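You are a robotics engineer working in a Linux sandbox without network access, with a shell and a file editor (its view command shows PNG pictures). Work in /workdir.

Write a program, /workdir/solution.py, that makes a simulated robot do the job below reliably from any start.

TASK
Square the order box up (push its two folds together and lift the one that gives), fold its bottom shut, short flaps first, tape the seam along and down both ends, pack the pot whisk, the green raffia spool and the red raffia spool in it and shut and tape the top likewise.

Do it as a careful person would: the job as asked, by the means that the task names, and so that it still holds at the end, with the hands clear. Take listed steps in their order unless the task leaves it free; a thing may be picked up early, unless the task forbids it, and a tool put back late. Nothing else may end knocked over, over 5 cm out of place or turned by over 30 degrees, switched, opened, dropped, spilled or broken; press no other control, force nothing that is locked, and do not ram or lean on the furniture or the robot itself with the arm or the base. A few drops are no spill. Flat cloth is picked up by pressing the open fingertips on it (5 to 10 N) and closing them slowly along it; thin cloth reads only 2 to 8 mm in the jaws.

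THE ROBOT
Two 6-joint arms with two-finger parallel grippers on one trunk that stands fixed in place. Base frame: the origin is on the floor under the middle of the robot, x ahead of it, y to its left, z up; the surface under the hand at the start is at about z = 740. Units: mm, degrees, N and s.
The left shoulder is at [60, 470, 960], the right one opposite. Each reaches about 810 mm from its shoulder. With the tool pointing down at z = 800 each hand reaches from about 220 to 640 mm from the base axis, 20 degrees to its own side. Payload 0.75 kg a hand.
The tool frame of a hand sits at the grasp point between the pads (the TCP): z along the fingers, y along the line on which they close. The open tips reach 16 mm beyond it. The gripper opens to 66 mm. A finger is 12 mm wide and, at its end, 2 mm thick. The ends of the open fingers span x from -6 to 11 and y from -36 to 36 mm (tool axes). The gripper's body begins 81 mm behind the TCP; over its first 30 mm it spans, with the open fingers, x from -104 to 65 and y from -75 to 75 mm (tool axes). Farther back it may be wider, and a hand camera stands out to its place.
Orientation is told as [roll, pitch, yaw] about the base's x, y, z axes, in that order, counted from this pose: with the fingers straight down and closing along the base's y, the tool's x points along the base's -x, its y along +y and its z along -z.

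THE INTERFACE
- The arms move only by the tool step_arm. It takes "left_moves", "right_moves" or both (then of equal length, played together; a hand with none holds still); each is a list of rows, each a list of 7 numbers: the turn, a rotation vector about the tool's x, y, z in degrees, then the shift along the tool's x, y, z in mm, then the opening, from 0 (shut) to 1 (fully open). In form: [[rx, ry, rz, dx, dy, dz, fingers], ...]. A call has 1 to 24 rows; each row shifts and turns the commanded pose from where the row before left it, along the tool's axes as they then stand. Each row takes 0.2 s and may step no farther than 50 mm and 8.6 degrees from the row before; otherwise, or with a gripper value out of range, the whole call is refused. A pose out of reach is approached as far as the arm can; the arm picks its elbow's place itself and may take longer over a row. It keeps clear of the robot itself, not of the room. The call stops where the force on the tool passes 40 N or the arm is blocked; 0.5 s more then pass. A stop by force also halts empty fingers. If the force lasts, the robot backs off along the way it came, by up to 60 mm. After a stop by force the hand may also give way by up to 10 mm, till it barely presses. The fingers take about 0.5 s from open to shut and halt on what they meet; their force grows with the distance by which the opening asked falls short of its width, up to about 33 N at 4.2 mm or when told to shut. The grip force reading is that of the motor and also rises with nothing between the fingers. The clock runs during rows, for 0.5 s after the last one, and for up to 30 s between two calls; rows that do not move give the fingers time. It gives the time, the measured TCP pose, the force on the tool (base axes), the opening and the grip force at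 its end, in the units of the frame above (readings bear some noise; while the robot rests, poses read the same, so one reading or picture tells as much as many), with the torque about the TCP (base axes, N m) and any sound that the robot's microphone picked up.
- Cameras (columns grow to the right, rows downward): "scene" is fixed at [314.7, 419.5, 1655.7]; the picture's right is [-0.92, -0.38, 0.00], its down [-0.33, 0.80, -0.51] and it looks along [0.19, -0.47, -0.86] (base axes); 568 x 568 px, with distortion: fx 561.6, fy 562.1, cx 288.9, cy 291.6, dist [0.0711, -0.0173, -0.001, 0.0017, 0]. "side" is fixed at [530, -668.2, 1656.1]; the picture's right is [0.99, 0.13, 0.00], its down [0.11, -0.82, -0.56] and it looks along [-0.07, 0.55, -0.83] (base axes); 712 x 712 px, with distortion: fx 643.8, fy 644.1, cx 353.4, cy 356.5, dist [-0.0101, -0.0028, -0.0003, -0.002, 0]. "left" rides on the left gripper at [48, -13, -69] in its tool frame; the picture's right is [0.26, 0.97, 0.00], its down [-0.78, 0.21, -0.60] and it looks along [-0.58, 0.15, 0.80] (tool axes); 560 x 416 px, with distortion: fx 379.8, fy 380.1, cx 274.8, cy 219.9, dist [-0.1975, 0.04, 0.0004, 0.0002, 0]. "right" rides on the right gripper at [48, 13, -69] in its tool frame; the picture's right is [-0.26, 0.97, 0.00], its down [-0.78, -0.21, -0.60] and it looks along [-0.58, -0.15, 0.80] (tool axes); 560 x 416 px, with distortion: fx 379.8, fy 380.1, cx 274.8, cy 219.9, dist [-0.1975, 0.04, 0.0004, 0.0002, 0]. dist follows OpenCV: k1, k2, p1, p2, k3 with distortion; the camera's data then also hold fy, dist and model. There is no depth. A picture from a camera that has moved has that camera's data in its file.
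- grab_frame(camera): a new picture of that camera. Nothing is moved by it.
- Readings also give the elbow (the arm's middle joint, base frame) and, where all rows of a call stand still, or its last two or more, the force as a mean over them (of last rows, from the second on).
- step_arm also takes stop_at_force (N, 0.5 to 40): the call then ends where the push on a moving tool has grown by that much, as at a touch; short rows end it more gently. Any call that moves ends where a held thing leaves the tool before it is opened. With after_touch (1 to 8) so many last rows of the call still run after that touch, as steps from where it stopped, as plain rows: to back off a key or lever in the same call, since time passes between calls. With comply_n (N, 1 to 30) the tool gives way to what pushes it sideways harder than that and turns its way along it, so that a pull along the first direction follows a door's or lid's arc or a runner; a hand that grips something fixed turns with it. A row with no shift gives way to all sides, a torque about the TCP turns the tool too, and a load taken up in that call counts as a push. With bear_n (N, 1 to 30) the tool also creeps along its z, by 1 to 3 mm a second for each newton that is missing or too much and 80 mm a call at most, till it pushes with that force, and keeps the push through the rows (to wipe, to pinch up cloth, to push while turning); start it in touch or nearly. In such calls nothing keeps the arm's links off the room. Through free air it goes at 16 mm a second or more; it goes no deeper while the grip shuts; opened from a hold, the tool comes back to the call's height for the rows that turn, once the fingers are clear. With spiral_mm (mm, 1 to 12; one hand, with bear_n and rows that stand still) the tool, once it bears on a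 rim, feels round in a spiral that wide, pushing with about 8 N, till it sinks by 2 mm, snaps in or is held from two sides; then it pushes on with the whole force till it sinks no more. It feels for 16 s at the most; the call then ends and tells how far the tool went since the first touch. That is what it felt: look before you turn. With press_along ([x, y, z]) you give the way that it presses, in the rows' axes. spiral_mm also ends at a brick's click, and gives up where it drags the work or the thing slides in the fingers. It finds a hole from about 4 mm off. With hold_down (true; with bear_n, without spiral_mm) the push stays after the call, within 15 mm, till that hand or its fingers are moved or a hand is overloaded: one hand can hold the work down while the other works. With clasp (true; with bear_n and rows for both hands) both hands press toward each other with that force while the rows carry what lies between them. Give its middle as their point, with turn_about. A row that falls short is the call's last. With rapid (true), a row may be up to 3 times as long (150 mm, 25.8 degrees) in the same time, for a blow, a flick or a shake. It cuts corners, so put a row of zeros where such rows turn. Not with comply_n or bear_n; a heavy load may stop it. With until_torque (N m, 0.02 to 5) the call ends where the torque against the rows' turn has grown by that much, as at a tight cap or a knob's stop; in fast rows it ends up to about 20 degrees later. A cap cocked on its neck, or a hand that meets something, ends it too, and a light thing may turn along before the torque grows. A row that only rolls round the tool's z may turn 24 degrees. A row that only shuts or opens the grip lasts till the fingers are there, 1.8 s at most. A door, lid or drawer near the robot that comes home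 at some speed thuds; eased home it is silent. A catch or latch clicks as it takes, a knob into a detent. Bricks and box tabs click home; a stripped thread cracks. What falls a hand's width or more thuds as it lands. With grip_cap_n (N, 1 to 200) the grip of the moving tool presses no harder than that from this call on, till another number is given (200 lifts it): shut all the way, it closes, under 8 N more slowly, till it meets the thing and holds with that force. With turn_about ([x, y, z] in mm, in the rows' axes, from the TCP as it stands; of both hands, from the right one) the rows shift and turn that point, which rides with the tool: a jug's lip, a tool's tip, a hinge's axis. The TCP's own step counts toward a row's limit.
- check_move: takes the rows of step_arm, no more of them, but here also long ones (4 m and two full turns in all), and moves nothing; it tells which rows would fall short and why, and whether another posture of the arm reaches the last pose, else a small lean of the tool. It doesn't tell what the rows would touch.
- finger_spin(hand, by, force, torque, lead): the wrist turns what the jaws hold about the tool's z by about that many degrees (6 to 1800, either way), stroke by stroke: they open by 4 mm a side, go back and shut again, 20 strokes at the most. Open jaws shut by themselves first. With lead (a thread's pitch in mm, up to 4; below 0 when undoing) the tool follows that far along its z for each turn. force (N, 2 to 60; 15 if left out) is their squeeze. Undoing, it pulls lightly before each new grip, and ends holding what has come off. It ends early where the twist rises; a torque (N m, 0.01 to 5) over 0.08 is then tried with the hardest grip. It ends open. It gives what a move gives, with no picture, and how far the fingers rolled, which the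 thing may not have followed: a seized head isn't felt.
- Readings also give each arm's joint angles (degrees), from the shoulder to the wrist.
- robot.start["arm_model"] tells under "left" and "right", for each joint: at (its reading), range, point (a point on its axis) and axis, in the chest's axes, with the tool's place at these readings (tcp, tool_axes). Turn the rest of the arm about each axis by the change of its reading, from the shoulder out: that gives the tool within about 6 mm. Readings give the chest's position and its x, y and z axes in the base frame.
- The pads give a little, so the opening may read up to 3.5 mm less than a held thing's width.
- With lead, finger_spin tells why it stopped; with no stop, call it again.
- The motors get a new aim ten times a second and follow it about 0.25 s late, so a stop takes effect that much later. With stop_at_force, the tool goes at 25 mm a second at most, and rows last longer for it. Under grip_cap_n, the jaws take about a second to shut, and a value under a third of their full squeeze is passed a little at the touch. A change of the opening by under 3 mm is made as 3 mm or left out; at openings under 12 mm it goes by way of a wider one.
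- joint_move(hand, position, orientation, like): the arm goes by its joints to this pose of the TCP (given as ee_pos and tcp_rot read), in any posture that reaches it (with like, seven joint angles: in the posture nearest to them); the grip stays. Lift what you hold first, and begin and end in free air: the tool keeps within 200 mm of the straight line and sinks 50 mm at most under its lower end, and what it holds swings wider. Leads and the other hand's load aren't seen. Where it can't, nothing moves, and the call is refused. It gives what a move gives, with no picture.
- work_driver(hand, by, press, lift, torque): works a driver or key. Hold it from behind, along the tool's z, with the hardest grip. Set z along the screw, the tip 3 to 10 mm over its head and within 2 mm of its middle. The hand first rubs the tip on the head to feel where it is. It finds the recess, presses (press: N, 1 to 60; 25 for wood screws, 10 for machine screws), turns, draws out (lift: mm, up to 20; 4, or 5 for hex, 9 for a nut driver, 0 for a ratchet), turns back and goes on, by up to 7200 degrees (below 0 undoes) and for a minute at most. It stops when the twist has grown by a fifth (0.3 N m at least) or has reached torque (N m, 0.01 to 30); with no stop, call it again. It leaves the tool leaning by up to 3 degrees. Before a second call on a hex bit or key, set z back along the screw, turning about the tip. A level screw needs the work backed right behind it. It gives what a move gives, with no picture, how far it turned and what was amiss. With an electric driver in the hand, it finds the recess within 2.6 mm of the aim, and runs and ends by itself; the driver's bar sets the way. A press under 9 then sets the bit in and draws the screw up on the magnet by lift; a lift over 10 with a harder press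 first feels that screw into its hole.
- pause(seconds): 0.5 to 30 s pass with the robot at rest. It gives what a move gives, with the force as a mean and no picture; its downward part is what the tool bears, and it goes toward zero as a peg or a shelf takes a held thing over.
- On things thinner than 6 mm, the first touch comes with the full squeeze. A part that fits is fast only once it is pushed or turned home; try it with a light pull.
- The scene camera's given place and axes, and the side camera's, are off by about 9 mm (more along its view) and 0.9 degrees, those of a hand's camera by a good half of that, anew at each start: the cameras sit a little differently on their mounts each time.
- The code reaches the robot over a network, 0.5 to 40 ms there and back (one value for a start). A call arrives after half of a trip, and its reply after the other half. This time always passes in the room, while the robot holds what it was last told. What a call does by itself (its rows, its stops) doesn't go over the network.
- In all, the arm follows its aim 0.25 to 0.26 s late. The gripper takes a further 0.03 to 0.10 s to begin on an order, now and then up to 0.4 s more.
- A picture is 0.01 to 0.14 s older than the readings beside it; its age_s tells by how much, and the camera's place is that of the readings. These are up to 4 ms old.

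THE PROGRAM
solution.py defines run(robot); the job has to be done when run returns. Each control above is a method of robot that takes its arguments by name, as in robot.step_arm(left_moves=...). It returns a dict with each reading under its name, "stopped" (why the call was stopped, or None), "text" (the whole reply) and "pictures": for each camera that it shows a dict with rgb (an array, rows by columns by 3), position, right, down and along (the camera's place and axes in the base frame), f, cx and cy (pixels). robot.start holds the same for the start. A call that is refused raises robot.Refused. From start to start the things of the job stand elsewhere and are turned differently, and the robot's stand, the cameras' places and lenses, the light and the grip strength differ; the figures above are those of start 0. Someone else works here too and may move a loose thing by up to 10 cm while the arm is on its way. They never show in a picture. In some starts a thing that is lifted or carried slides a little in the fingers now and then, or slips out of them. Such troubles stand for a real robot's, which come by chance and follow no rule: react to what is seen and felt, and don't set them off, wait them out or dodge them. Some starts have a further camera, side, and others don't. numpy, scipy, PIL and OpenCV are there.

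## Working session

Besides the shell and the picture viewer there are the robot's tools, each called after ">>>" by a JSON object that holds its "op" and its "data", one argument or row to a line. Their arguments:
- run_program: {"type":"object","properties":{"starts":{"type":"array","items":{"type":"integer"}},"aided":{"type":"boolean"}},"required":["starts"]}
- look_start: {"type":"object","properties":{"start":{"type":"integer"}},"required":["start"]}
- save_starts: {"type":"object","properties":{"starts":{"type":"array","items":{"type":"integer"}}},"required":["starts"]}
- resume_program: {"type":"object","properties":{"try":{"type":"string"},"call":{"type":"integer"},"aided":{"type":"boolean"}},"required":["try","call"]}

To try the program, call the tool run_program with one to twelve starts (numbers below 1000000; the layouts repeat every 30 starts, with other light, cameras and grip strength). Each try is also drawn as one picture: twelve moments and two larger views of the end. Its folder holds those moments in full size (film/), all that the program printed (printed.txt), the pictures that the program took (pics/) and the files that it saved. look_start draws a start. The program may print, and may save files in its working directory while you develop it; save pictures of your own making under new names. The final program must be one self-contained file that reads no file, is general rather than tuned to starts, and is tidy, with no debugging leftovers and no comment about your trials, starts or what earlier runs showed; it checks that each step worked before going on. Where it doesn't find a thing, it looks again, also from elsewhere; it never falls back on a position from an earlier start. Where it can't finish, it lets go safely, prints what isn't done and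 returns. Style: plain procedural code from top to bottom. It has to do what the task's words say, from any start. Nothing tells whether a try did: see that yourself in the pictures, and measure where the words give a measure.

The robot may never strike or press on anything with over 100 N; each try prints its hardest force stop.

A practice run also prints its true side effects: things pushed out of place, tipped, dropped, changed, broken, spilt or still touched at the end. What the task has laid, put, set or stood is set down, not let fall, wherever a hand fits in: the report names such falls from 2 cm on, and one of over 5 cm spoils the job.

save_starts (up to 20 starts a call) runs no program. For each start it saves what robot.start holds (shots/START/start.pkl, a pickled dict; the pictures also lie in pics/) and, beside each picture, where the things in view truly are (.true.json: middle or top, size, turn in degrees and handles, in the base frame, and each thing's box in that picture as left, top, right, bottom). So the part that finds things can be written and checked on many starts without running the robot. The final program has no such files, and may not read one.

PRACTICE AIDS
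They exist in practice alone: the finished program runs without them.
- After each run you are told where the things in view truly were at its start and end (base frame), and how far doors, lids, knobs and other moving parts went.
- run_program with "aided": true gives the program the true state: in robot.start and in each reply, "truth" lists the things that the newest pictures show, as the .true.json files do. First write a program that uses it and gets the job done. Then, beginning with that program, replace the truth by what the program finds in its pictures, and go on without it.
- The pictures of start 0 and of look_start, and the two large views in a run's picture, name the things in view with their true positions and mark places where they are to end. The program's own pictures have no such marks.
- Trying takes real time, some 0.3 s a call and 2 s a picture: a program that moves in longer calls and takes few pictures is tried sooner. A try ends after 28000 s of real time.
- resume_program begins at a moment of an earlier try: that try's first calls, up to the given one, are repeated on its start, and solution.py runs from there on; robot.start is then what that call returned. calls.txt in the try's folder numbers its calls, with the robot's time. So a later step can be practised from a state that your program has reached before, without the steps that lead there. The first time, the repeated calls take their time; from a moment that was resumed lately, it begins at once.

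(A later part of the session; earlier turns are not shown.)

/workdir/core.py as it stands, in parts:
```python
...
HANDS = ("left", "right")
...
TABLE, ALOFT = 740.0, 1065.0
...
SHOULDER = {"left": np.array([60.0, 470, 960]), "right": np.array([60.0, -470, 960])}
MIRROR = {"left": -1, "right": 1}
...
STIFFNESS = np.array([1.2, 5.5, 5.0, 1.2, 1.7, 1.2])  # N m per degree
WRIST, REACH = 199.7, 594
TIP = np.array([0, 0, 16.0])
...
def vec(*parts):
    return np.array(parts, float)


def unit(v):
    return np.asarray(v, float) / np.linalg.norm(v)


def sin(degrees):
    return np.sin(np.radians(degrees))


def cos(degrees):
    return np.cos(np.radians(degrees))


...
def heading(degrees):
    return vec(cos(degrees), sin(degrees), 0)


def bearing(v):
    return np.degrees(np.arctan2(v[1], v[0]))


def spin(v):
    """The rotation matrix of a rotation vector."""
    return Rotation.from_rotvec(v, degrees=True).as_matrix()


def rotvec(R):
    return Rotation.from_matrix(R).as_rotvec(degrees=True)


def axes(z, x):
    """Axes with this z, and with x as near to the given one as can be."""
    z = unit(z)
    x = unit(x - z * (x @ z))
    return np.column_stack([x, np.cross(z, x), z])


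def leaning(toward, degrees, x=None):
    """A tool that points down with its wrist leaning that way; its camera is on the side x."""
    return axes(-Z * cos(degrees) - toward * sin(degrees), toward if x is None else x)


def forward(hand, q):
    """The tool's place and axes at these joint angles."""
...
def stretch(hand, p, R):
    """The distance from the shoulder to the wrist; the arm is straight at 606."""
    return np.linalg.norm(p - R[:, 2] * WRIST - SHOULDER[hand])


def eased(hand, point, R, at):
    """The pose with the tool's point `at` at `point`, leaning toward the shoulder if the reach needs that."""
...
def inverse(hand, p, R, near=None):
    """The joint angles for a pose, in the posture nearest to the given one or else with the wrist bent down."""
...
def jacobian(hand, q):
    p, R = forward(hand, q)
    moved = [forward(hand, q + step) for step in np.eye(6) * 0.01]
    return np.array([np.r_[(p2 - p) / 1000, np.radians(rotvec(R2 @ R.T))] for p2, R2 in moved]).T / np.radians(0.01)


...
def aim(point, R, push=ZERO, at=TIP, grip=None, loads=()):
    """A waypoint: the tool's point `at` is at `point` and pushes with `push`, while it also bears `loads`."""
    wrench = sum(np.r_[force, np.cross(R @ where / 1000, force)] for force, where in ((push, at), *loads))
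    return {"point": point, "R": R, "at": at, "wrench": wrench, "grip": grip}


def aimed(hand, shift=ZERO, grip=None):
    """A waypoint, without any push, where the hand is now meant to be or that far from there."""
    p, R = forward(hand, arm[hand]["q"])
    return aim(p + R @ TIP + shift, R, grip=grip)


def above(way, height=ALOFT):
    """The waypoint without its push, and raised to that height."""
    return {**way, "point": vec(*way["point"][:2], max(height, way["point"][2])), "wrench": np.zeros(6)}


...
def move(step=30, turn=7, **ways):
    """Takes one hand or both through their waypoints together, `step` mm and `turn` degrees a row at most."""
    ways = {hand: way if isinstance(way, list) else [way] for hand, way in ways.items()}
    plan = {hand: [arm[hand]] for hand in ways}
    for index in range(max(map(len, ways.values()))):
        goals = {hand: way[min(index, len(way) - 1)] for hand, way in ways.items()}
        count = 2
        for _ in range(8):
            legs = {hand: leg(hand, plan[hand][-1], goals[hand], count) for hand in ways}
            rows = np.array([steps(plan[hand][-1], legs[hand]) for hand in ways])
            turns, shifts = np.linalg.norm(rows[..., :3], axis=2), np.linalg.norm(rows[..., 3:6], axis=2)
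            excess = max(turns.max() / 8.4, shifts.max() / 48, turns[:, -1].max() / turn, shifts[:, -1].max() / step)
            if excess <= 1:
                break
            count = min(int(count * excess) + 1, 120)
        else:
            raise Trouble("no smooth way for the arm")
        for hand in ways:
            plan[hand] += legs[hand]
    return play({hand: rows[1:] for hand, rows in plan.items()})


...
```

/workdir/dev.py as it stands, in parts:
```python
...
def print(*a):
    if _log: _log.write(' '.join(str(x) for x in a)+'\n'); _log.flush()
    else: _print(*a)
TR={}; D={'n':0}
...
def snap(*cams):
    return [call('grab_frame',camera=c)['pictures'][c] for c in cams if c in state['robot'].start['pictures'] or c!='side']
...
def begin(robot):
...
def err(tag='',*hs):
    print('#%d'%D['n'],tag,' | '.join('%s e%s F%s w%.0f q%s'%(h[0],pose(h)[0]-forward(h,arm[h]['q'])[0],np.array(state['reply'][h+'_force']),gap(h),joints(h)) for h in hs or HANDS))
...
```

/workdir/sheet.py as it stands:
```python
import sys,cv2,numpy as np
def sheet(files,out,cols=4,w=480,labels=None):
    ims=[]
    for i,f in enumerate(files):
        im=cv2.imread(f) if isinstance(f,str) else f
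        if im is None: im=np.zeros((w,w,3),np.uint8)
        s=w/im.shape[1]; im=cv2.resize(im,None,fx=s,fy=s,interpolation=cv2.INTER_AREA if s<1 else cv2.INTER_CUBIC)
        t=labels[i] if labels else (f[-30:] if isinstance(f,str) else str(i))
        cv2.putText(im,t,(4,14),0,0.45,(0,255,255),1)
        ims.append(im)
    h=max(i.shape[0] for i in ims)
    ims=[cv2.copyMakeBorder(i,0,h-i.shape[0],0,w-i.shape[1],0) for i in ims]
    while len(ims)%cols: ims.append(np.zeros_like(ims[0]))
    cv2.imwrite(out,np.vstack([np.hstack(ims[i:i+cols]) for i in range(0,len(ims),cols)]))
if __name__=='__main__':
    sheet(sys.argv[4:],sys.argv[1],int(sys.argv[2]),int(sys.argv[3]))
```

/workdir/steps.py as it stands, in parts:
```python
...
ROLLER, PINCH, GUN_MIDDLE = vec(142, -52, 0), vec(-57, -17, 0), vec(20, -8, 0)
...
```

>>> {"op": "run_program", "data": {
  "starts": [7,27],
  "aided": true
}}

```text
start 7: the program ran to its end; ended at 57 s after 71 calls; force stops 5, the hardest at 40 N; side effects: order gun is still touched; picture: runs/049_start7/film.png
truly, at the start (base frame, mm): order box middle [418.0, -122.0, 742.0], turned -85.0 degrees; pot whisk middle [418.0, 147.0, 764.0], turned 85.0 degrees; order box inside top [364.0, -126.0, 818.0], turned -85.0 degrees; green raffia spool middle [327.0, 262.0, 768.0], turned 8.0 degrees; red raffia spool middle [539.0, 269.0, 768.0], turned 23.0 degrees; order box front bottom flap middle [320.0, -130.0, 742.0], turned to 0.0 degrees (shut 90.0, open 0.0); order box left bottom flap middle [318.0, -67.0, 748.0], turned to 0.0 degrees (shut 90.0, open 0.0); order box left wall middle [413.0, -59.0, 748.0], turned to 2.0 degrees (shut 90.0, open 0.0); order box back bottom flap middle [332.0,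 -279.0, 751.0], turned to 0.0 degrees (shut 90.0, open 0.0); order box back wall middle [430.0, -271.0, 751.0], turned to 178.0 degrees (shut 90.0, open 0.0); order box left top flap middle [507.0, -51.0, 748.0], turned to 0.0 degrees (shut 90.0, open 0.0); order box front top flap middle [517.0, -113.0, 742.0], turned to 0.0 degrees (shut 90.0, open 0.0); order box right bottom flap middle [341.0, -341.0, 744.0], turned to -0.0 degrees (shut 90.0, open 0.0); order box right wall middle [436.0, -334.0, 744.0], turned to 2.0 degrees (shut 90.0, open 0.0); order box back top flap middle [529.0, -263.0, 751.0], turned to 0.0 degrees (shut 90.0, open 0.0); order box right top flap middle [530.0, -326.0, 744.0], turned to -0.0 degrees (shut 90.0, open 0.0)
truly, at the end (base frame, mm): order box middle [418.0, -122.0, 742.0], turned -85.0 degrees; pot whisk middle [418.0, 147.0, 764.0], turned 85.0 degrees; order box inside top [364.0, -126.0, 818.0], turned -85.0 degrees; green raffia spool middle [327.0, 262.0, 768.0], turned 8.0 degrees; red raffia spool middle [539.0, 269.0, 768.0], turned 23.0 degrees; red tape gun middle [377.0, -71.0, 861.0], turned -100.0 degrees; order box left wall middle [413.0, -59.0, 748.0], turned to 2.0 degrees (shut 90.0, open 0.0); order box left bottom flap middle [318.0, -67.0, 748.0], turned to 0.0 degrees (shut 90.0, open 0.0); order box left top flap middle [508.0, -51.0, 748.0], turned to 0.0 degrees (shut 90.0, open 0.0); order box front bottom flap middle [320.0, -130.0, 742.0], turned to 0.1 degrees (shut 90.0, open 0.0); order box front top flap middle [517.0, -113.0, 742.0], turned to 0.0 degrees (shut 90.0, open 0.0); order box back wall middle [430.0, -271.0, 751.0], turned to 178.0 degrees (shut 90.0, open 0.0); order box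 back bottom flap middle [332.0, -279.0, 751.0], turned to 0.5 degrees (shut 90.0, open 0.0); order box back top flap middle [529.0, -263.0, 751.0], turned to 0.0 degrees (shut 90.0, open 0.0); order box right wall middle [436.0, -334.0, 744.0], turned to 2.0 degrees (shut 90.0, open 0.0); order box right bottom flap middle [341.0, -341.0, 744.0], turned to -0.1 degrees (shut 90.0, open 0.0)
truly, parts that move: order box front bottom flap turns from 90 (shut) to 0 (open) degrees: 0 at the start, 0 to 0.1 on the way, 0.1 at the end; order box left bottom flap turns from 90 (shut) to 0 (open) degrees: 0 at the start, 0 to 0 on the way, 0 at the end; order box left wall turns from 90 (shut) to 0 (open) degrees: 2 at the start, 2 to 2 on the way, 2 at the end; order box back bottom flap turns from 90 (shut) to 0 (open) degrees: 0 at the start, 0 to 0.5 on the way, 0.5 at the end; order box back wall turns from 90 (shut) to 0 (open) degrees: 178 at the start, 178 to 178 on the way, 178 at the end; order box left top flap turns from 90 (shut) to 0 (open) degrees: 0 at the start, 0 to 0 on the way, 0 at the end; order box front top flap turns from 90 (shut) to 0 (open) degrees: 0 at the start, 0 to 0 on the way, 0 at the end; order box right bottom flap turns from 90 (shut) to 0 (open) degrees: -0 at the start, -0.1 to -0 on the way, -0.1 at the end

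start 27: the program ran to its end; ended at 62 s after 71 calls; force stops 0; side effects: none; picture: runs/049_start27/film.png
truly, at the start (base frame, mm): order box middle [475.0, -185.0, 742.0], turned -90.0 degrees; pot whisk middle [493.0, 30.0, 764.0], turned -90.0 degrees; order box inside top [420.0, -185.0, 818.0], turned -90.0 degrees; green raffia spool middle [375.0, 186.0, 768.0], turned -164.0 degrees; red raffia spool middle [587.0, 119.0, 768.0], turned -177.0 degrees; order box back wall middle [475.0, -335.0, 751.0], turned to 178.0 degrees (shut 90.0, open 0.0); order box back bottom flap middle [376.0, -335.0, 751.0], turned to 0.0 degrees (shut 90.0, open 0.0); order box front bottom flap middle [376.0, -185.0, 742.0], turned to 0.0 degrees (shut 90.0, open 0.0); order box back top flap middle [574.0, -335.0, 751.0], turned to 0.0 degrees (shut 90.0, open 0.0); order box left wall middle [475.0, -122.0, 748.0], turned to 2.0 degrees (shut 90.0, open 0.0); order box front top flap middle [574.0, -185.0, 742.0], turned to 0.0 degrees (shut 90.0, open 0.0); order box left bottom flap middle [380.0, -122.0, 748.0], turned to 0.0 degrees (shut 90.0, open 0.0); order box left top flap middle [570.0, -122.0, 748.0], turned to 0.0 degrees (shut 90.0, open 0.0); red tape gun middle [499.0, -601.0, 769.0], turned 10.0 degrees
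truly, at the end (base frame, mm): order box middle [475.0, -185.0, 742.0], turned -90.0 degrees; pot whisk middle [493.0, 30.0, 764.0], turned -90.0 degrees; order box inside top [420.0, -185.0, 818.0], turned -90.0 degrees; green raffia spool middle [375.0, 186.0, 768.0], turned -164.0 degrees; red raffia spool middle [587.0, 119.0, 768.0], turned -177.0 degrees; order box back top flap middle [574.0, -335.0, 751.0], turned to 0.0 degrees (shut 90.0, open 0.0); order box back wall middle [475.0, -335.0, 751.0], turned to 178.0 degrees (shut 90.0, open 0.0); order box front top flap middle [574.0, -185.0, 742.0], turned to 0.0 degrees (shut 90.0, open 0.0); order box back bottom flap middle [376.0, -335.0, 751.0], turned to 0.0 degrees (shut 90.0, open 0.0)
truly, parts that move: order box back wall turns from 90 (shut) to 0 (open) degrees: 178 at the start, 178 to 178 on the way, 178 at the end; order box back bottom flap turns from 90 (shut) to 0 (open) degrees: 0 at the start, 0 to 0 on the way, 0 at the end; order box front bottom flap turns from 90 (shut) to 0 (open) degrees: 0 at the start, 0 to 0 on the way, 0 at the end; order box back top flap turns from 90 (shut) to 0 (open) degrees: 0 at the start, 0 to 0 on the way, 0 at the end; order box left wall turns from 90 (shut) to 0 (open) degrees: 2 at the start, 2 to 2 on the way, 2 at the end; order box front top flap turns from 90 (shut) to 0 (open) degrees: 0 at the start, 0 to 0 on the way, 0 at the end; order box left bottom flap turns from 90 (shut) to 0 (open) degrees: 0 at the start, 0 to 0 on the way, 0 at the end; order box left top flap turns from 90 (shut) to 0 (open) degrees: 0 at the start, 0 to 0 on the way, 0 at the end
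```

```bash
cd /workdir; for d in runs/049*; do echo $d; grep -v ' C \[' $d/log.txt | sed 's/roller uvz \[[^]]*\]//' | paste - - | cut -c1-170; done
```

```text
runs/049_start27
#14 gun r e[-0 -0 -0] F[1 -1 4] w22 q[-22 33 104 0 43 148]	#17   r e[-1 1 3] F[-14 5 -2] w25 q[-16 32 72 -0 76 154]
       rel [-5 36 -10] pinch [-83 -18 20] c [58 -4 81]	   #18 stopped in row 1 (right hand): the held thing left the tool; the commanded pose is now the measured one
     #18 r rows 1 sum [0 0 0] first [0 0 0] tip [542 -610 901] F [-10 4 -2] trim [0 -8 -6 0 2 1] slip [10 10 -10 2 10 10]	#23   r e[1 1 10] F[4 -1 -1] w0 q[-5 -1 98 -0 80
       rel [3 -0 157] pinch [-187 26 253] c [-0 -0 100]	== MARK gun call 23 t 32.9
#26   r e[-4 1 18] F[-12 -1 -6] w0 q[3 13 64 31 75 -36]	#29   r e[3 -0 19] F[-18 4 -1] w0 q[-12 50 52 66 93 -37]
       rel [2 -85 118] pinch [-41 190 195] c [0 1 100]	#32   r e[1 0 14] F[4 -1 -5] w0 q[-12 47 47 67 96 -30]
       rel [1 -85 118] pinch [-42 189 251] c [0 1 100]	#35   r e[-3 3 13] F[16 -0 4] w0 q[0 15 70 44 77 -36]
       rel [27 -50 115] pinch [-131 230 355] c [0 0 100]	#38   r e[-4 2 12] F[10 4 5] w0 q[24 -3 85 13 58 -21]
#41   r e[-3 1 10] F[10 7 6] w0 q[43 -6 88 -4 56 1]	#44   r e[-3 -1 9] F[-2 -11 -6] w0 q[73 5 77 -34 70 30]
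#47   r e[-4 -0 5] F[0 -17 -6] w0 q[93 37 46 -61 96 25]	#50   r e[1 1 5] F[1 -2 0] w0 q[99 58 32 -80 103 14]
#53   r e[4 -0 8] F[-0 1 3] w0 q[99 66 34 -81 103 20]	#56   r e[3 1 4] F[3 -20 4] w0 q[99 70 32 -80 102 25]
#59   r e[0 3 1] F[-0 19 1] w0 q[90 30 65 -56 84 40]	#62   r e[0 1 8] F[9 9 3] w0 q[43 -5 102 -6 42 3]
#65   r e[1 -1 15] F[-12 1 -3] w0 q[-0 16 82 46 67 -46]	       rel [28 -50 116] pinch [-125 228 285] c [0 0 100]
#68   r e[5 -1 18] F[-15 3 2] w0 q[-11 49 59 63 87 -45]	       rel [6 -80 118] pinch [-45 194 161] c [0 1 100]
#71   r e[-5 2 14] F[4 -0 -2] w0 q[3 13 64 32 75 -37]	== MARK cal call 71 t 61.5
runs/049_start7
#14 gun r e[-2 -1 -2] F[-3 0 1] w23 q[-14 26 120 -1 35 163]	#17   r e[-3 -1 -1] F[-12 1 -4] w22 q[-10 22 89 -0 70 166]
       rel [3 49 -1] pinch [-60 -19 -15] c [76 9 64]	#23   r e[-0 -1 -2] F[9 0 -4] w22 q[-5 1 98 -1 81 -4]
       rel [-1 44 4] pinch [-61 -20 -15] c [-70 -0 72]	== MARK gun call 23 t 33.0
#26   r e[-3 1 -2] F[-12 -0 -9] w22 q[3 14 65 32 74 -37]	       rel [-2 42 2] pinch [-71 -16 -10] c [-74 -65 14]
#29   r e[-2 2 -1] F[-17 4 -4] w22 q[-12 51 54 65 93 -39]	       rel [1 40 2] pinch [-79 -20 -9] c [-62 -78 7]
#32   r e[-1 1 -8] F[4 -1 -9] w22 q[-12 49 48 66 97 -31]	       rel [-1 41 1] pinch [-78 -23 -8] c [-64 -76 9]
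#35   r e[0 3 -5] F[17 0 -0] w22 q[0 17 70 43 77 -36]	       rel [-0 41 3] pinch [-75 -17 -10] c [-68 -72 14]
#38   r e[-1 3 -3] F[13 5 2] w22 q[23 -1 85 14 59 -21]	       rel [2 43 5] pinch [-68 -17 -12] c [-70 -70 14]
#41   r e[-2 0 -4] F[10 9 2] w22 q[42 -5 89 -2 57 1]	       rel [-0 45 4] pinch [-63 -20 -11] c [-74 -67 10]
#44   r e[-2 -1 0] F[-3 -11 -10] w22 q[73 6 76 -32 70 30]	       rel [-1 47 4] pinch [-57 -22 -9] c [-76 -65 5]
#47   r e[-4 -1 -1] F[2 -17 -9] w22 q[93 36 47 -59 96 27]	       rel [-1 48 1] pinch [-52 -26 -14] c [-78 -62 0]
#50   r e[-3 -1 1] F[4 -22 -5] w22 q[100 58 33 -78 103 17]	       rel [-2 47 -1] pinch [-51 -30 -18] c [-76 -65 -7]
#53   r e[-2 -2 1] F[4 -22 -1] w22 q[100 66 34 -79 103 21]	       rel [-3 48 -1] pinch [-50 -32 -17] c [-75 -66 -7]
#56   r e[-2 -2 3] F[2 -14 -0] w22 q[100 68 35 -78 102 28]	       rel [-3 47 -0] pinch [-50 -30 -16] c [-75 -66 -9]
   #57 stopped in row 3 (right hand): the force on the tool passed its limit at 40 N (the readings are from after the stop); the commanded pose is now the me	     #57 r r
#59   r e[-0 0 -0] F[3 -20 -1] w22 q[100 67 41 -74 100 33]	       rel [-2 48 -0] pinch [-48 -29 -15] c [-75 -66 -5]
   #60 stopped in row 3 (right hand): the force on the tool passed its limit at 40 N (the readings are from after the stop) (hand on the robot's body); the c	     #60 r r
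#62   r e[-0 0 -0] F[3 -16 -2] w22 q[99 63 49 -72 97 40]	       rel [-2 49 -1] pinch [-45 -28 -13] c [-75 -66 -7]
   #63 stopped in row 11 (right hand): the force on the tool passed its limit at 40 N (the readings are from after the stop); the commanded pose is now the m	     #63 r r
#65   r e[0 0 -0] F[-9 -12 -7] w22 q[66 59 21 -28 103 -1]	       rel [-2 45 -1] pinch [-60 -16 -20] c [-65 -42 63]
   #66 stopped in row 3 (right hand): the force on the tool passed its limit at 40 N (the readings are from after the stop); the commanded pose is now the me	     #66 r r
#68   r e[0 0 -0] F[-3 -6 -7] w22 q[64 59 29 -26 99 -1]	       rel [-3 46 1] pinch [-53 -13 -21] c [-61 -40 68]
   #69 stopped in row 3 (right hand): the force on the tool passed its limit at 40 N (the readings are from after the stop); the commanded pose is now the me	     #69 r r
#71   r e[0 0 -0] F[-3 -6 -4] w22 q[63 58 37 -25 94 1]	       rel [-5 39 0] pinch [-52 -17 -19] c [-60 -26 76]
== MARK cal call 71 t 56.8	
```

```bash
cd /workdir; grep -A1 "stopped" runs/049_start7/log.txt | cut -c1-250 | head -4; python3 - <<'E'
import cv2,glob
from sheet import sheet
a=[cv2.imread(f) for f in sorted(glob.glob('runs/049_start7/pics/*_side.png'))]
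b=[cv2.imread(f) for f in sorted(glob.glob('runs/049_start27/pics/*_side.png'))]
c=[cv2.imread(f) for f in sorted(glob.glob('runs/049_start7/pics/*_scene.png'))]
print(len(a),len(b))
sheet([a[2],b[2],a[5],a[13],a[14],c[14]],'v/a.png',3,500)
E
```

```text
   #57 stopped in row 3 (right hand): the force on the tool passed its limit at 40 N (the readings are from after the stop); the commanded pose is now the me
     #57 r rows 6 sum [55 -41 160] first [13 -9 34] tip [174 91 886] F [3 -20 -1] trim [1 -7 -5 -3 4 4] slip [10 10 -10 10 -10 10]
--
   #60 stopped in row 3 (right hand): the force on the tool passed its limit at 40 N (the readings are from after the stop) (hand on the robot's body); the c
20 20
```

View /workdir/v/a.png

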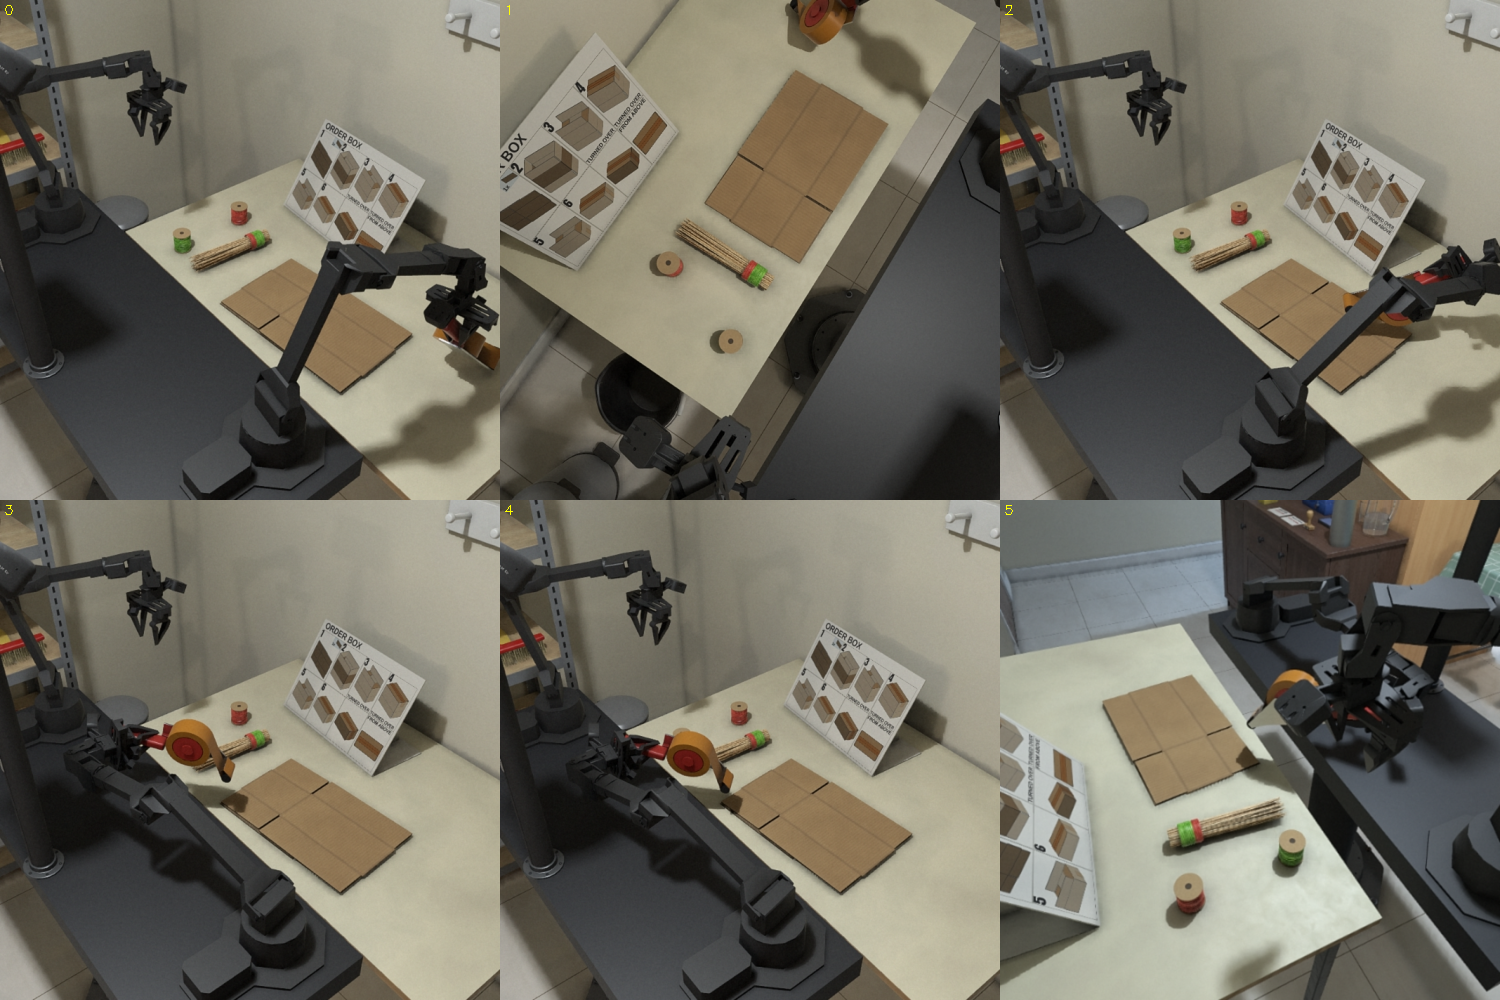

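```bash
cd /workdir; grep "^     #" runs/049_start7/log.txt | cut -c1-250; cat > t5.py <<'E'
from core import *
import pickle,sys
np.set_printoptions(precision=1,suppress=True,linewidth=200)
def load(f): return pickle.load(open(f,'rb'))
def levers(hand,q):
    # gravity torque per joint for 1 N at the hand's middle
    p,R=forward(hand,q); J=jacobian(hand,q); r=R@vec(0,0,-0.09)
    return J.T@np.r_[-Z,np.cross(r,-Z)]
for f in sys.argv[1:]:
    G=load(f)[2:13]
    def model(x,g,kind):
        tag,q,slip,wr,t,Rg,gp=g; L=levers('right',q)
        d=x[6:12]+x[12:18]*L*5*kind[0]+x[18:24]*np.tanh(L*30)*kind[1]
        return forward('right',q+d)
    for kind in ((0,0),(1,0),(0,1),(1,1)):
        def res(x):
            out=[]
            for g in G:
                p,R=model(x,g,kind); c=np.array(g[4]['centre']); Rg=g[5]
                out+=[*(Rg.T@(p-c)-x[:3]),*(rotvec(Rg.T@R@(np.diag([1.,-1,-1])@spin(x[3:6])).T)*1.5)]
            return np.r_[out,x[6:12]/1.0,x[12:]/3]
        s=least_squares(res,np.r_[-60,-17,-10,0,45,0,np.zeros(18)]); r=s.fun[:6*len(G)].reshape(-1,6)
        print(kind,'rms',np.sqrt((r**2).mean(0)),'hold',s.x[:6],'off',s.x[6:12],'flex',s.x[12:18],'lash',s.x[18:])
E
python3 t5.py runs/049_start7/gd.pkl
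```

```text
     #57 r rows 6 sum [55 -41 160] first [13 -9 34] tip [174 91 886] F [3 -20 -1] trim [1 -7 -5 -3 4 4] slip [10 10 -10 10 -10 10]
     #60 r rows 15 sum [151 -150 365] first [14 -14 35] tip [178 80 876] F [3 -16 -2] trim [1 -7 -5 -3 4 4] slip [0 0 0 0 0 0]
     #63 r rows 22 sum [406 -331 245] first [32 -3 -12] tip [383 8 926] F [-9 -12 -7] trim [1 -7 -5 -3 4 4] slip [0 0 0 0 0 0]
     #66 r rows 20 sum [250 -256 318] first [15 -14 25] tip [392 -6 878] F [-3 -6 -7] trim [1 -7 -5 -3 4 4] slip [0 0 0 0 0 0]
     #69 r rows 15 sum [229 -160 380] first [15 -18 40] tip [388 -18 846] F [-3 -6 -4] trim [1 -7 -5 -3 4 4] slip [0 0 0 0 0 0]
(0, 0) rms [0.6 0.6 0.5 1.6 0.4 0.9] hold [-63.5 -17.6  -9.4   1.4  45.3  -0.3] off [ 1.4  0.1 -0.4 -4.4  1.  -0. ] flex [0. 0. 0. 0. 0. 0.] lash [0. 0. 0. 0. 0. 0.]
(1, 0) rms [0.5 0.6 0.5 1.6 0.4 0.8] hold [-62.8 -17.7  -8.6   1.3  45.6  -0.3] off [ 1.4  0.1 -1.1 -4.4  1.3 -0. ] flex [-0.   0.   0.4  0.6 -0.1  0. ] lash [0. 0. 0. 0. 0. 0.]
(0, 1) rms [0.6 0.7 0.5 1.6 0.4 0.9] hold [-64.6 -17.4 -10.4   1.5  44.9  -0.3] off [ 1.4  0.  -0.  -4.4  0.7 -0. ] flex [-0.  0.  0.  0. -0.  0.] lash [-0.   0.2 -0.4 -0.2  0.   0. ]
(1, 1) rms [0.6 0.5 0.4 1.6 0.4 0.7] hold [-64.4 -17.5 -10.    1.4  45.   -0.3] off [ 1.4 -0.1 -0.3 -4.4  0.8 -0. ] flex [-0.   0.3  1.5  1.9 -0.5 -0. ] lash [-0.  -0.6 -2.5 -0.9 -0.1  0. ]
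```

```bash
cd /workdir
cat > t6.py <<'E'
from core import *
np.set_printoptions(precision=1,suppress=True,linewidth=200)
def mount(hand):
    s=MIRROR[hand]; along=unit(vec(-0.58,-0.15*s,0.8)); right=unit(vec(-0.26*s,0.97,0)); right=unit(right-along*(right@along))
    return vec(48,13*s,-69),np.column_stack([right,np.cross(along,right),along])
def view(hand,target,az,tilt,dist,roll):
    home=bearing(SHOULDER[hand]-target); d=heading(home+az)*sin(tilt)+Z*cos(tilt)
    m,M=mount(hand); C=axes(-d,np.cross(Z,heading(home+roll))); R=C@M.T
    return target+d*dist-R@m,R
def score(sets,B,verbose=0):
    corners=np.array([B+vec(a*133,b*212,0) for a in(-1,1) for b in(-1,1)]); qs={}
    for h in HANDS:
        qs[h]=[]
        for s in sets:
            s=(s[0]*MIRROR[h],s[1],s[2],s[3]*MIRROR[h]); p,R=view(h,B,*s); st=stretch(h,p,R)
            p,R=eased(h,p+R@mount(h)[0],R,mount(h)[0]); q=inverse(h,p,R); qs[h].append(q)
            if verbose: print(h,s,int(st),q.round(0),(p+R@TIP).round(0))
    def obs(x):
        out=[]
        for k,h in enumerate(HANDS):
            o=x[k*12:k*12+12]; m,M=mount(h)
            for q in qs[h]:
                p,R=forward(h,q+o[:6]); P=(corners-B)@spin(Z*x[26]).T*(1+x[27]/200)+B+vec(x[24],x[25],x[28]); c=(P-p-R@(m+o[6:9]))@(R@spin(o[9:])@M); out+=list((c[:,:2]/c[:,2:]).ravel()*380)
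        return np.array(out)
    sig=np.r_[np.tile([1,.8,.8,3,2,3,3,3,3,.35,.35,.35],2),50,50,10,1,1]
    J=np.array([(obs(e*.01)-obs(e*0))/.01 for e in np.eye(29)]).T/0.8
    S=np.linalg.inv(J.T@J+np.diag(1/sig**2)); res=[]
    for k,h,q,L in((0,'left',[63,39,47,1,77,106],16),(0,'left',[30,20,100,0,50,0],16),(1,'right',[-12,50,54,65,93,-39],200),(1,'right',[99,58,33,-78,103,17],200),(1,'right',[42,-5,89,0,57,1],200)):
        q=vec(*q); f=lambda x:(lambda p,R:p+R[:,2]*L)(*forward(h,q+x[k*12:k*12+6]))
        G=np.array([(f(e*.01)-f(e*0))/.01 for e in np.eye(29)]).T; res.append(np.sqrt(np.trace(G@S@G.T)))
    return np.array(res),np.sqrt(np.diag(S))[12:]
if __name__=='__main__':
  for sets in ([(0,35,440,0)],[(0,35,440,0),(0,30,400,90)],[(-25,35,430,-70),(25,35,430,70),(0,25,400,0),(0,48,480,0)],[(-25,35,430,60),(25,35,430,-60),(0,25,400,0),(0,48,480,0)],[(-20,33,420,70),(20,33,420,-70),(0,25,360,0)]):
    for B in(vec(418,-197,748),vec(500,-330,748),vec(400,-60,748)): print(*score(sets,B,B[0]==418 and len(sets)>2))
E
python3 t6.py
```

```text
[12.1  9.6 17.1 17.7 12.7] [0.5 0.7 0.6 2.  1.  2.1 2.7 2.8 2.8 0.3 0.3 0.3 3.4 3.8 0.4 0.9 1. ]
[ 8.7  7.2 17.4 18.  13.7] [0.5 0.7 0.6 2.1 1.  2.1 2.7 2.7 2.9 0.3 0.3 0.3 3.6 4.  0.4 0.9 1. ]
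[13.5 10.6 18.6 18.1 16.7] [0.5 0.7 0.6 2.1 1.  2.  2.7 2.8 2.7 0.3 0.3 0.3 3.4 3.8 0.4 0.9 1. ]
[3.4 3.2 4.9 5.9 4.3] [0.4 0.4 0.4 0.3 0.3 0.6 1.8 1.7 2.1 0.3 0.2 0.3 2.2 2.5 0.3 0.8 1. ]
[5.7 4.9 5.1 6.2 4.6] [0.4 0.4 0.4 0.3 0.3 0.6 1.7 1.8 2.2 0.3 0.2 0.3 2.3 3.1 0.3 0.8 1. ]
[3.9 3.3 4.6 5.7 4.1] [0.3 0.4 0.4 0.4 0.3 0.6 1.9 1.6 2.1 0.3 0.2 0.3 2.4 2.6 0.3 0.8 1. ]
left (25, 35, 430, 70) 530 [ 88.  34.  69. -70.  71. -75.] [ 275.  -82. 1025.]
left (-25, 35, 430, -70) 530 [36. 34. 69. 70. 72. 45.] [ 400.  -14. 1025.]
left (0, 25, 400, 0) 479 [ 62.  21.  87.   1.  11. 164.] [ 362.  -94. 1027.]
left (0, 48, 480, 0) 275 [ 62.   2. 137.  -0. -44. 165.] [ 287.   46. 1012.]
right (-25, 35, 430, -70) 307 [ 93.  -9. 130. -63.  90. -47.] [ 241. -243. 1025.]
right (25, 35, 430, 70) 307 [-18.  -9. 130.  63.  90.  17.] [ 326. -356. 1025.]
right (0, 25, 400, 0) 220 [ 37. -38. 149.   2.   8. 163.] [ 324. -268. 1027.]
right (0, 48, 480, 0) 82 [-142.  -59.  176.    0.  149.  -15.] [ 198. -364. 1012.]
[1.7 1.4 1.7 1.7 1.6] [0.1 0.1 0.1 0.  0.1 0.4 1.3 1.2 1.5 0.2 0.1 0.3 1.  1.  0.2 0.7 0.8]Traceback (most recent call last):
  File "/workdir/t6.py", line 34, in <module>
    for B in(vec(418,-197,748),vec(500,-330,748),vec(400,-60,748)): print(*score(sets,B,B[0]==418 and len(sets)>2))
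                                                                           ~~~~~^^^^^^^^^^^^^^^^^^^^^^^^^^^^^^^^^^
  File "/workdir/t6.py", line 16, in score
    p,R=eased(h,p+R@mount(h)[0],R,mount(h)[0]); q=inverse(h,p,R); qs[h].append(q)
        ~~~~~^^^^^^^^^^^^^^^^^^^^^^^^^^^^^^^^^
  File "/workdir/core.py", line 106, in eased
    raise Trouble(f"{np.round(point)} is out of the {hand} hand's reach")
core.Trouble: [ 419. -182. 1111.] is out of the left hand's reach
```

```bash
cd /workdir; python3 - <<'E'
s=open('t6.py').read()
a=s.index('def view('); b=s.index('def score(')
s=s[:a]+'''def view(hand,target,back,aside,high,roll):
    out=(target-SHOULDER[hand])*[1,1,0]; D=np.linalg.norm(out); rho=np.clip(D-back,260,520)
    eye=SHOULDER[hand]+heading(bearing(out)+np.degrees(aside/rho))*rho; eye[2]=high
    m,M=mount(hand); al=unit(target-eye); R=spin(al*roll)@axes(al,-Z)@axes(M[:,2],X).T
    return eye-R@m,R
'''+s[b:]
s=s.replace("s=(s[0]*MIRROR[h],s[1],s[2],s[3]*MIRROR[h])","s=(s[0],s[1]*MIRROR[h],s[2],s[3]*MIRROR[h])")
s=s[:s.index("if __name__")]+'''
if __name__=='__main__':
  for sets in ([(330,0,1100,0),(130,220,1130,0),(130,-220,1130,0)],[(330,0,1100,0),(130,200,1130,50),(130,-200,1130,-50)],[(330,0,1100,0),(130,200,1130,-50),(130,-200,1130,50)],[(300,0,1080,0),(130,200,1130,-45),(130,-200,1130,45),(60,0,1150,80)]):
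    for B in(vec(418,-197,748),vec(520,-340,748),vec(400,-60,748)): print(*score(sets,B,B[0]==418)[:1])
'''
open('t6.py','w').write(s)
E
python3 t6.py
```

```text
left (330, 0, 1100, 0) 533 [57. 20. 68. 11. 85. -6.] [ 287.   40. 1021.]
left (130, -220, 1130, 0) 587 [81. 34. 39. -0. 94. 55.] [ 148.  -76. 1051.]
left (130, 220, 1130, 0) 642 [ 39.  36.  34.  11.  91. -63.] [ 483.   77. 1068.]
right (330, 0, 1100, 0) 415 [ 31.  -6. 105.  10.  90.  -7.] [ 294. -288. 1009.]
right (130, 220, 1130, 0) 416 [ 67. -13. 104.   1.  78.  75.] [ 184. -162. 1045.]
right (130, -220, 1130, 0) 469 [  4.   1.  90.   4. 100. -78.] [ 384. -431. 1045.]
[3.2 2.7 5.2 5.5 4.6]
[3.5 3.3 5.7 6.2 5.1]
[3.2 2.6 4.4 4.5 3.6]
left (330, 0, 1100, 0) 533 [57. 20. 68. 11. 85. -6.] [ 287.   40. 1021.]
left (130, -200, 1130, -50) 492 [78. 12. 83.  5. 44. 89.] [ 166.  -83. 1054.]
left (130, 200, 1130, 50) 566 [ 46.  27.  53.  -5.  80. -91.] [ 459.   79. 1051.]
right (330, 0, 1100, 0) 415 [ 31.  -6. 105.  10.  90.  -7.] [ 294. -288. 1009.]
right (130, 200, 1130, 50) 332 [ 70. -28. 125. -11.  46. 125.] [ 206. -160. 1047.]
right (130, -200, 1130, -50) 395 [  12.  -17.  110.   -4.   69. -110.] [ 393. -414. 1045.]
[2.9 2.8 4.1 4.  3.8]
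[3.6 3.2 4.2 4.3 4. ]
[3.1 2.7 3.6 3.6 3.2]
left (330, 0, 1100, 0) 533 [57. 20. 68. 11. 85. -6.] [ 287.   40. 1021.]
left (130, -200, 1130, 50) 655 [ 86.  36.  34. -19.  87.  18.] [ 173. -109. 1080.]
left (130, 200, 1130, -50) 659 [28. 42. 34. 49. 89. -3.] [ 490.   57. 1081.]
right (330, 0, 1100, 0) 415 [ 31.  -6. 105.  10.  90.  -7.] [ 294. -288. 1009.]
right (130, 200, 1130, -50) 484 [ 69.   6.  85.  -7. 107.  34.] [ 200. -176. 1045.]
right (130, -200, 1130, 50) 498 [ -2.  14.  80.  22. 118. -36.] [ 377. -408. 1047.]
[3.1 2.5 3.5 3.6 3.4]
[3.  2.7 3.9 4.  3.8]
[3.2 2.5 3.3 3.5 3.3]
left (300, 0, 1080, 0) 551 [57. 28. 60. 11. 87. -5.] [ 301.   15. 1000.]
left (130, -200, 1130, 45) 651 [ 84.  36.  34. -15.  88.  23.] [ 174. -106. 1076.]
left (130, 200, 1130, -45) 661 [29. 41. 34. 45. 88. -9.] [ 492.   57. 1084.]
left (60, 0, 1150, -80) 541 [48. 25. 65. 47. 71. 51.] [ 320.  -38. 1066.]
right (300, 0, 1080, 0) 402 [ 31.  -6. 108.  10.  85.  -8.] [ 296. -286.  990.]
right (130, 200, 1130, -45) 480 [ 68.   4.  86.  -5. 104.  38.] [ 200. -175. 1044.]
right (130, -200, 1130, 45) 498 [ -1.  13.  80.  20. 117. -40.] [ 378. -409. 1047.]
right (60, 0, 1150, 80) 462 [19.  4. 92. 39. 85. 59.] [ 376. -215. 1053.]
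[1.6 1.4 2.7 2.8 2.7]
[1.5 1.4 3.  3.2 3. ]
[1.9 1.6 2.2 2.5 2.2]
```

```bash
cd /workdir; python3 - <<'E'
s=open('core.py').read()
s=s.replace("WRIST, REACH = 199.7, 594","WRIST, REACH = 199.7, 588")
s=s.replace('''            excess = max(turns.max() / 8.4, shifts.max() / 48, turns[:, -1].max() / turn, shifts[:, -1].max() / step)''','''            bends = np.abs(np.diff([[row["q"] for row in plan[hand][-1:] + legs[hand]] for hand in ways], axis=1))
            excess = max(turns.max() / 8.4, shifts.max() / 48, turns[:, -1].max() / turn, shifts[:, -1].max() / step,
                         (bends.max(axis=(0, 1)) / FASTEST).max())''')
s=s.replace("WRIST, REACH","FASTEST = np.array([9, 7, 7, 14, 12, 14])  # degrees a row\nWRIST, REACH",1)
open('core.py','w').write(s)
E
cat > see.py <<'E'


# ---------------------------------------------------------------- seeing

def gaze(hand, eye, target, roll=0):
    """A waypoint that puts the hand's camera at `eye` and has it look at `target`."""
    along = unit(target - eye)
    R = spin(along * roll) @ axes(along, -Z) @ axes(vec(-0.58, -0.15 * MIRROR[hand], 0.8), X).T
    return aim(eye, R, at=vec(48, 13 * MIRROR[hand], -69), grip=1)


def viewpoint(hand, target, back, aside, height, roll):
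    """A view of the target from that far back toward the hand's shoulder and that far to the side."""
    out = (target - SHOULDER[hand])[:2]
    radius = np.clip(np.linalg.norm(out) - back, 260, 500)
    eye = SHOULDER[hand] + heading(bearing(out) + np.degrees(aside * MIRROR[hand] / radius)) * radius
    return gaze(hand, vec(*eye[:2], height), target, roll * MIRROR[hand])


def parked(hand):
    return aim(vec(210, -430 * MIRROR[hand], ALOFT), leaning(-X, 0, vec(-1, MIRROR[hand], 0)), grip=1)
E
cat > e2.py <<'E'

def run(robot):
    begin(robot); move(left=parked('left'),right=parked('right')); D['tag']='park'; snap('scene','side')
    b=TR['order box']; B=np.array(b['centre'])+heading(b['yaw'])*75
    for h in HANDS:
        D['tag']='cal'
        for v in ((300,0,1100,0),(150,-200,1130,-50),(80,0,1140,80),(150,200,1130,50)):
            move(**{h:viewpoint(h,B,*v)}); snap(h); err('',h)
        if h=='left':
            D['tag']='goods'; move(left=viewpoint(h,vec(450,170,760),200,0,1120,0)); snap(h)
            for n in ('green raffia spool','pot whisk','red raffia spool'):
                c=np.array(TR[n]['centre']); D['tag']=n
                x=unit((SHOULDER[h]-c)*[1,1,0]) if 'spool' in n else heading(TR[n]['yaw']+90)
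                x*=np.sign(x@(SHOULDER[h]-c)); move(left=aim(vec(*c[:2],880),leaning(x,0),grip=1)); snap(h)
            move(left=above(aimed(h)))
        else:
            D['tag']='gun'; move(right=aim(vec(380,-540,1000),leaning(-X,0),grip=1)); snap('right','side'); g=TR.get('red tape gun')
            if g: move(right=aim(np.array(g['centre'])+spin(Z*g['yaw'])@PINCH+Z*110,leaning(-heading(g['yaw']),0))); snap('right')
        move(**{h:parked(h)})
E
./mk see.py dev.py steps.py e2.py
```

```text
(no output)
```

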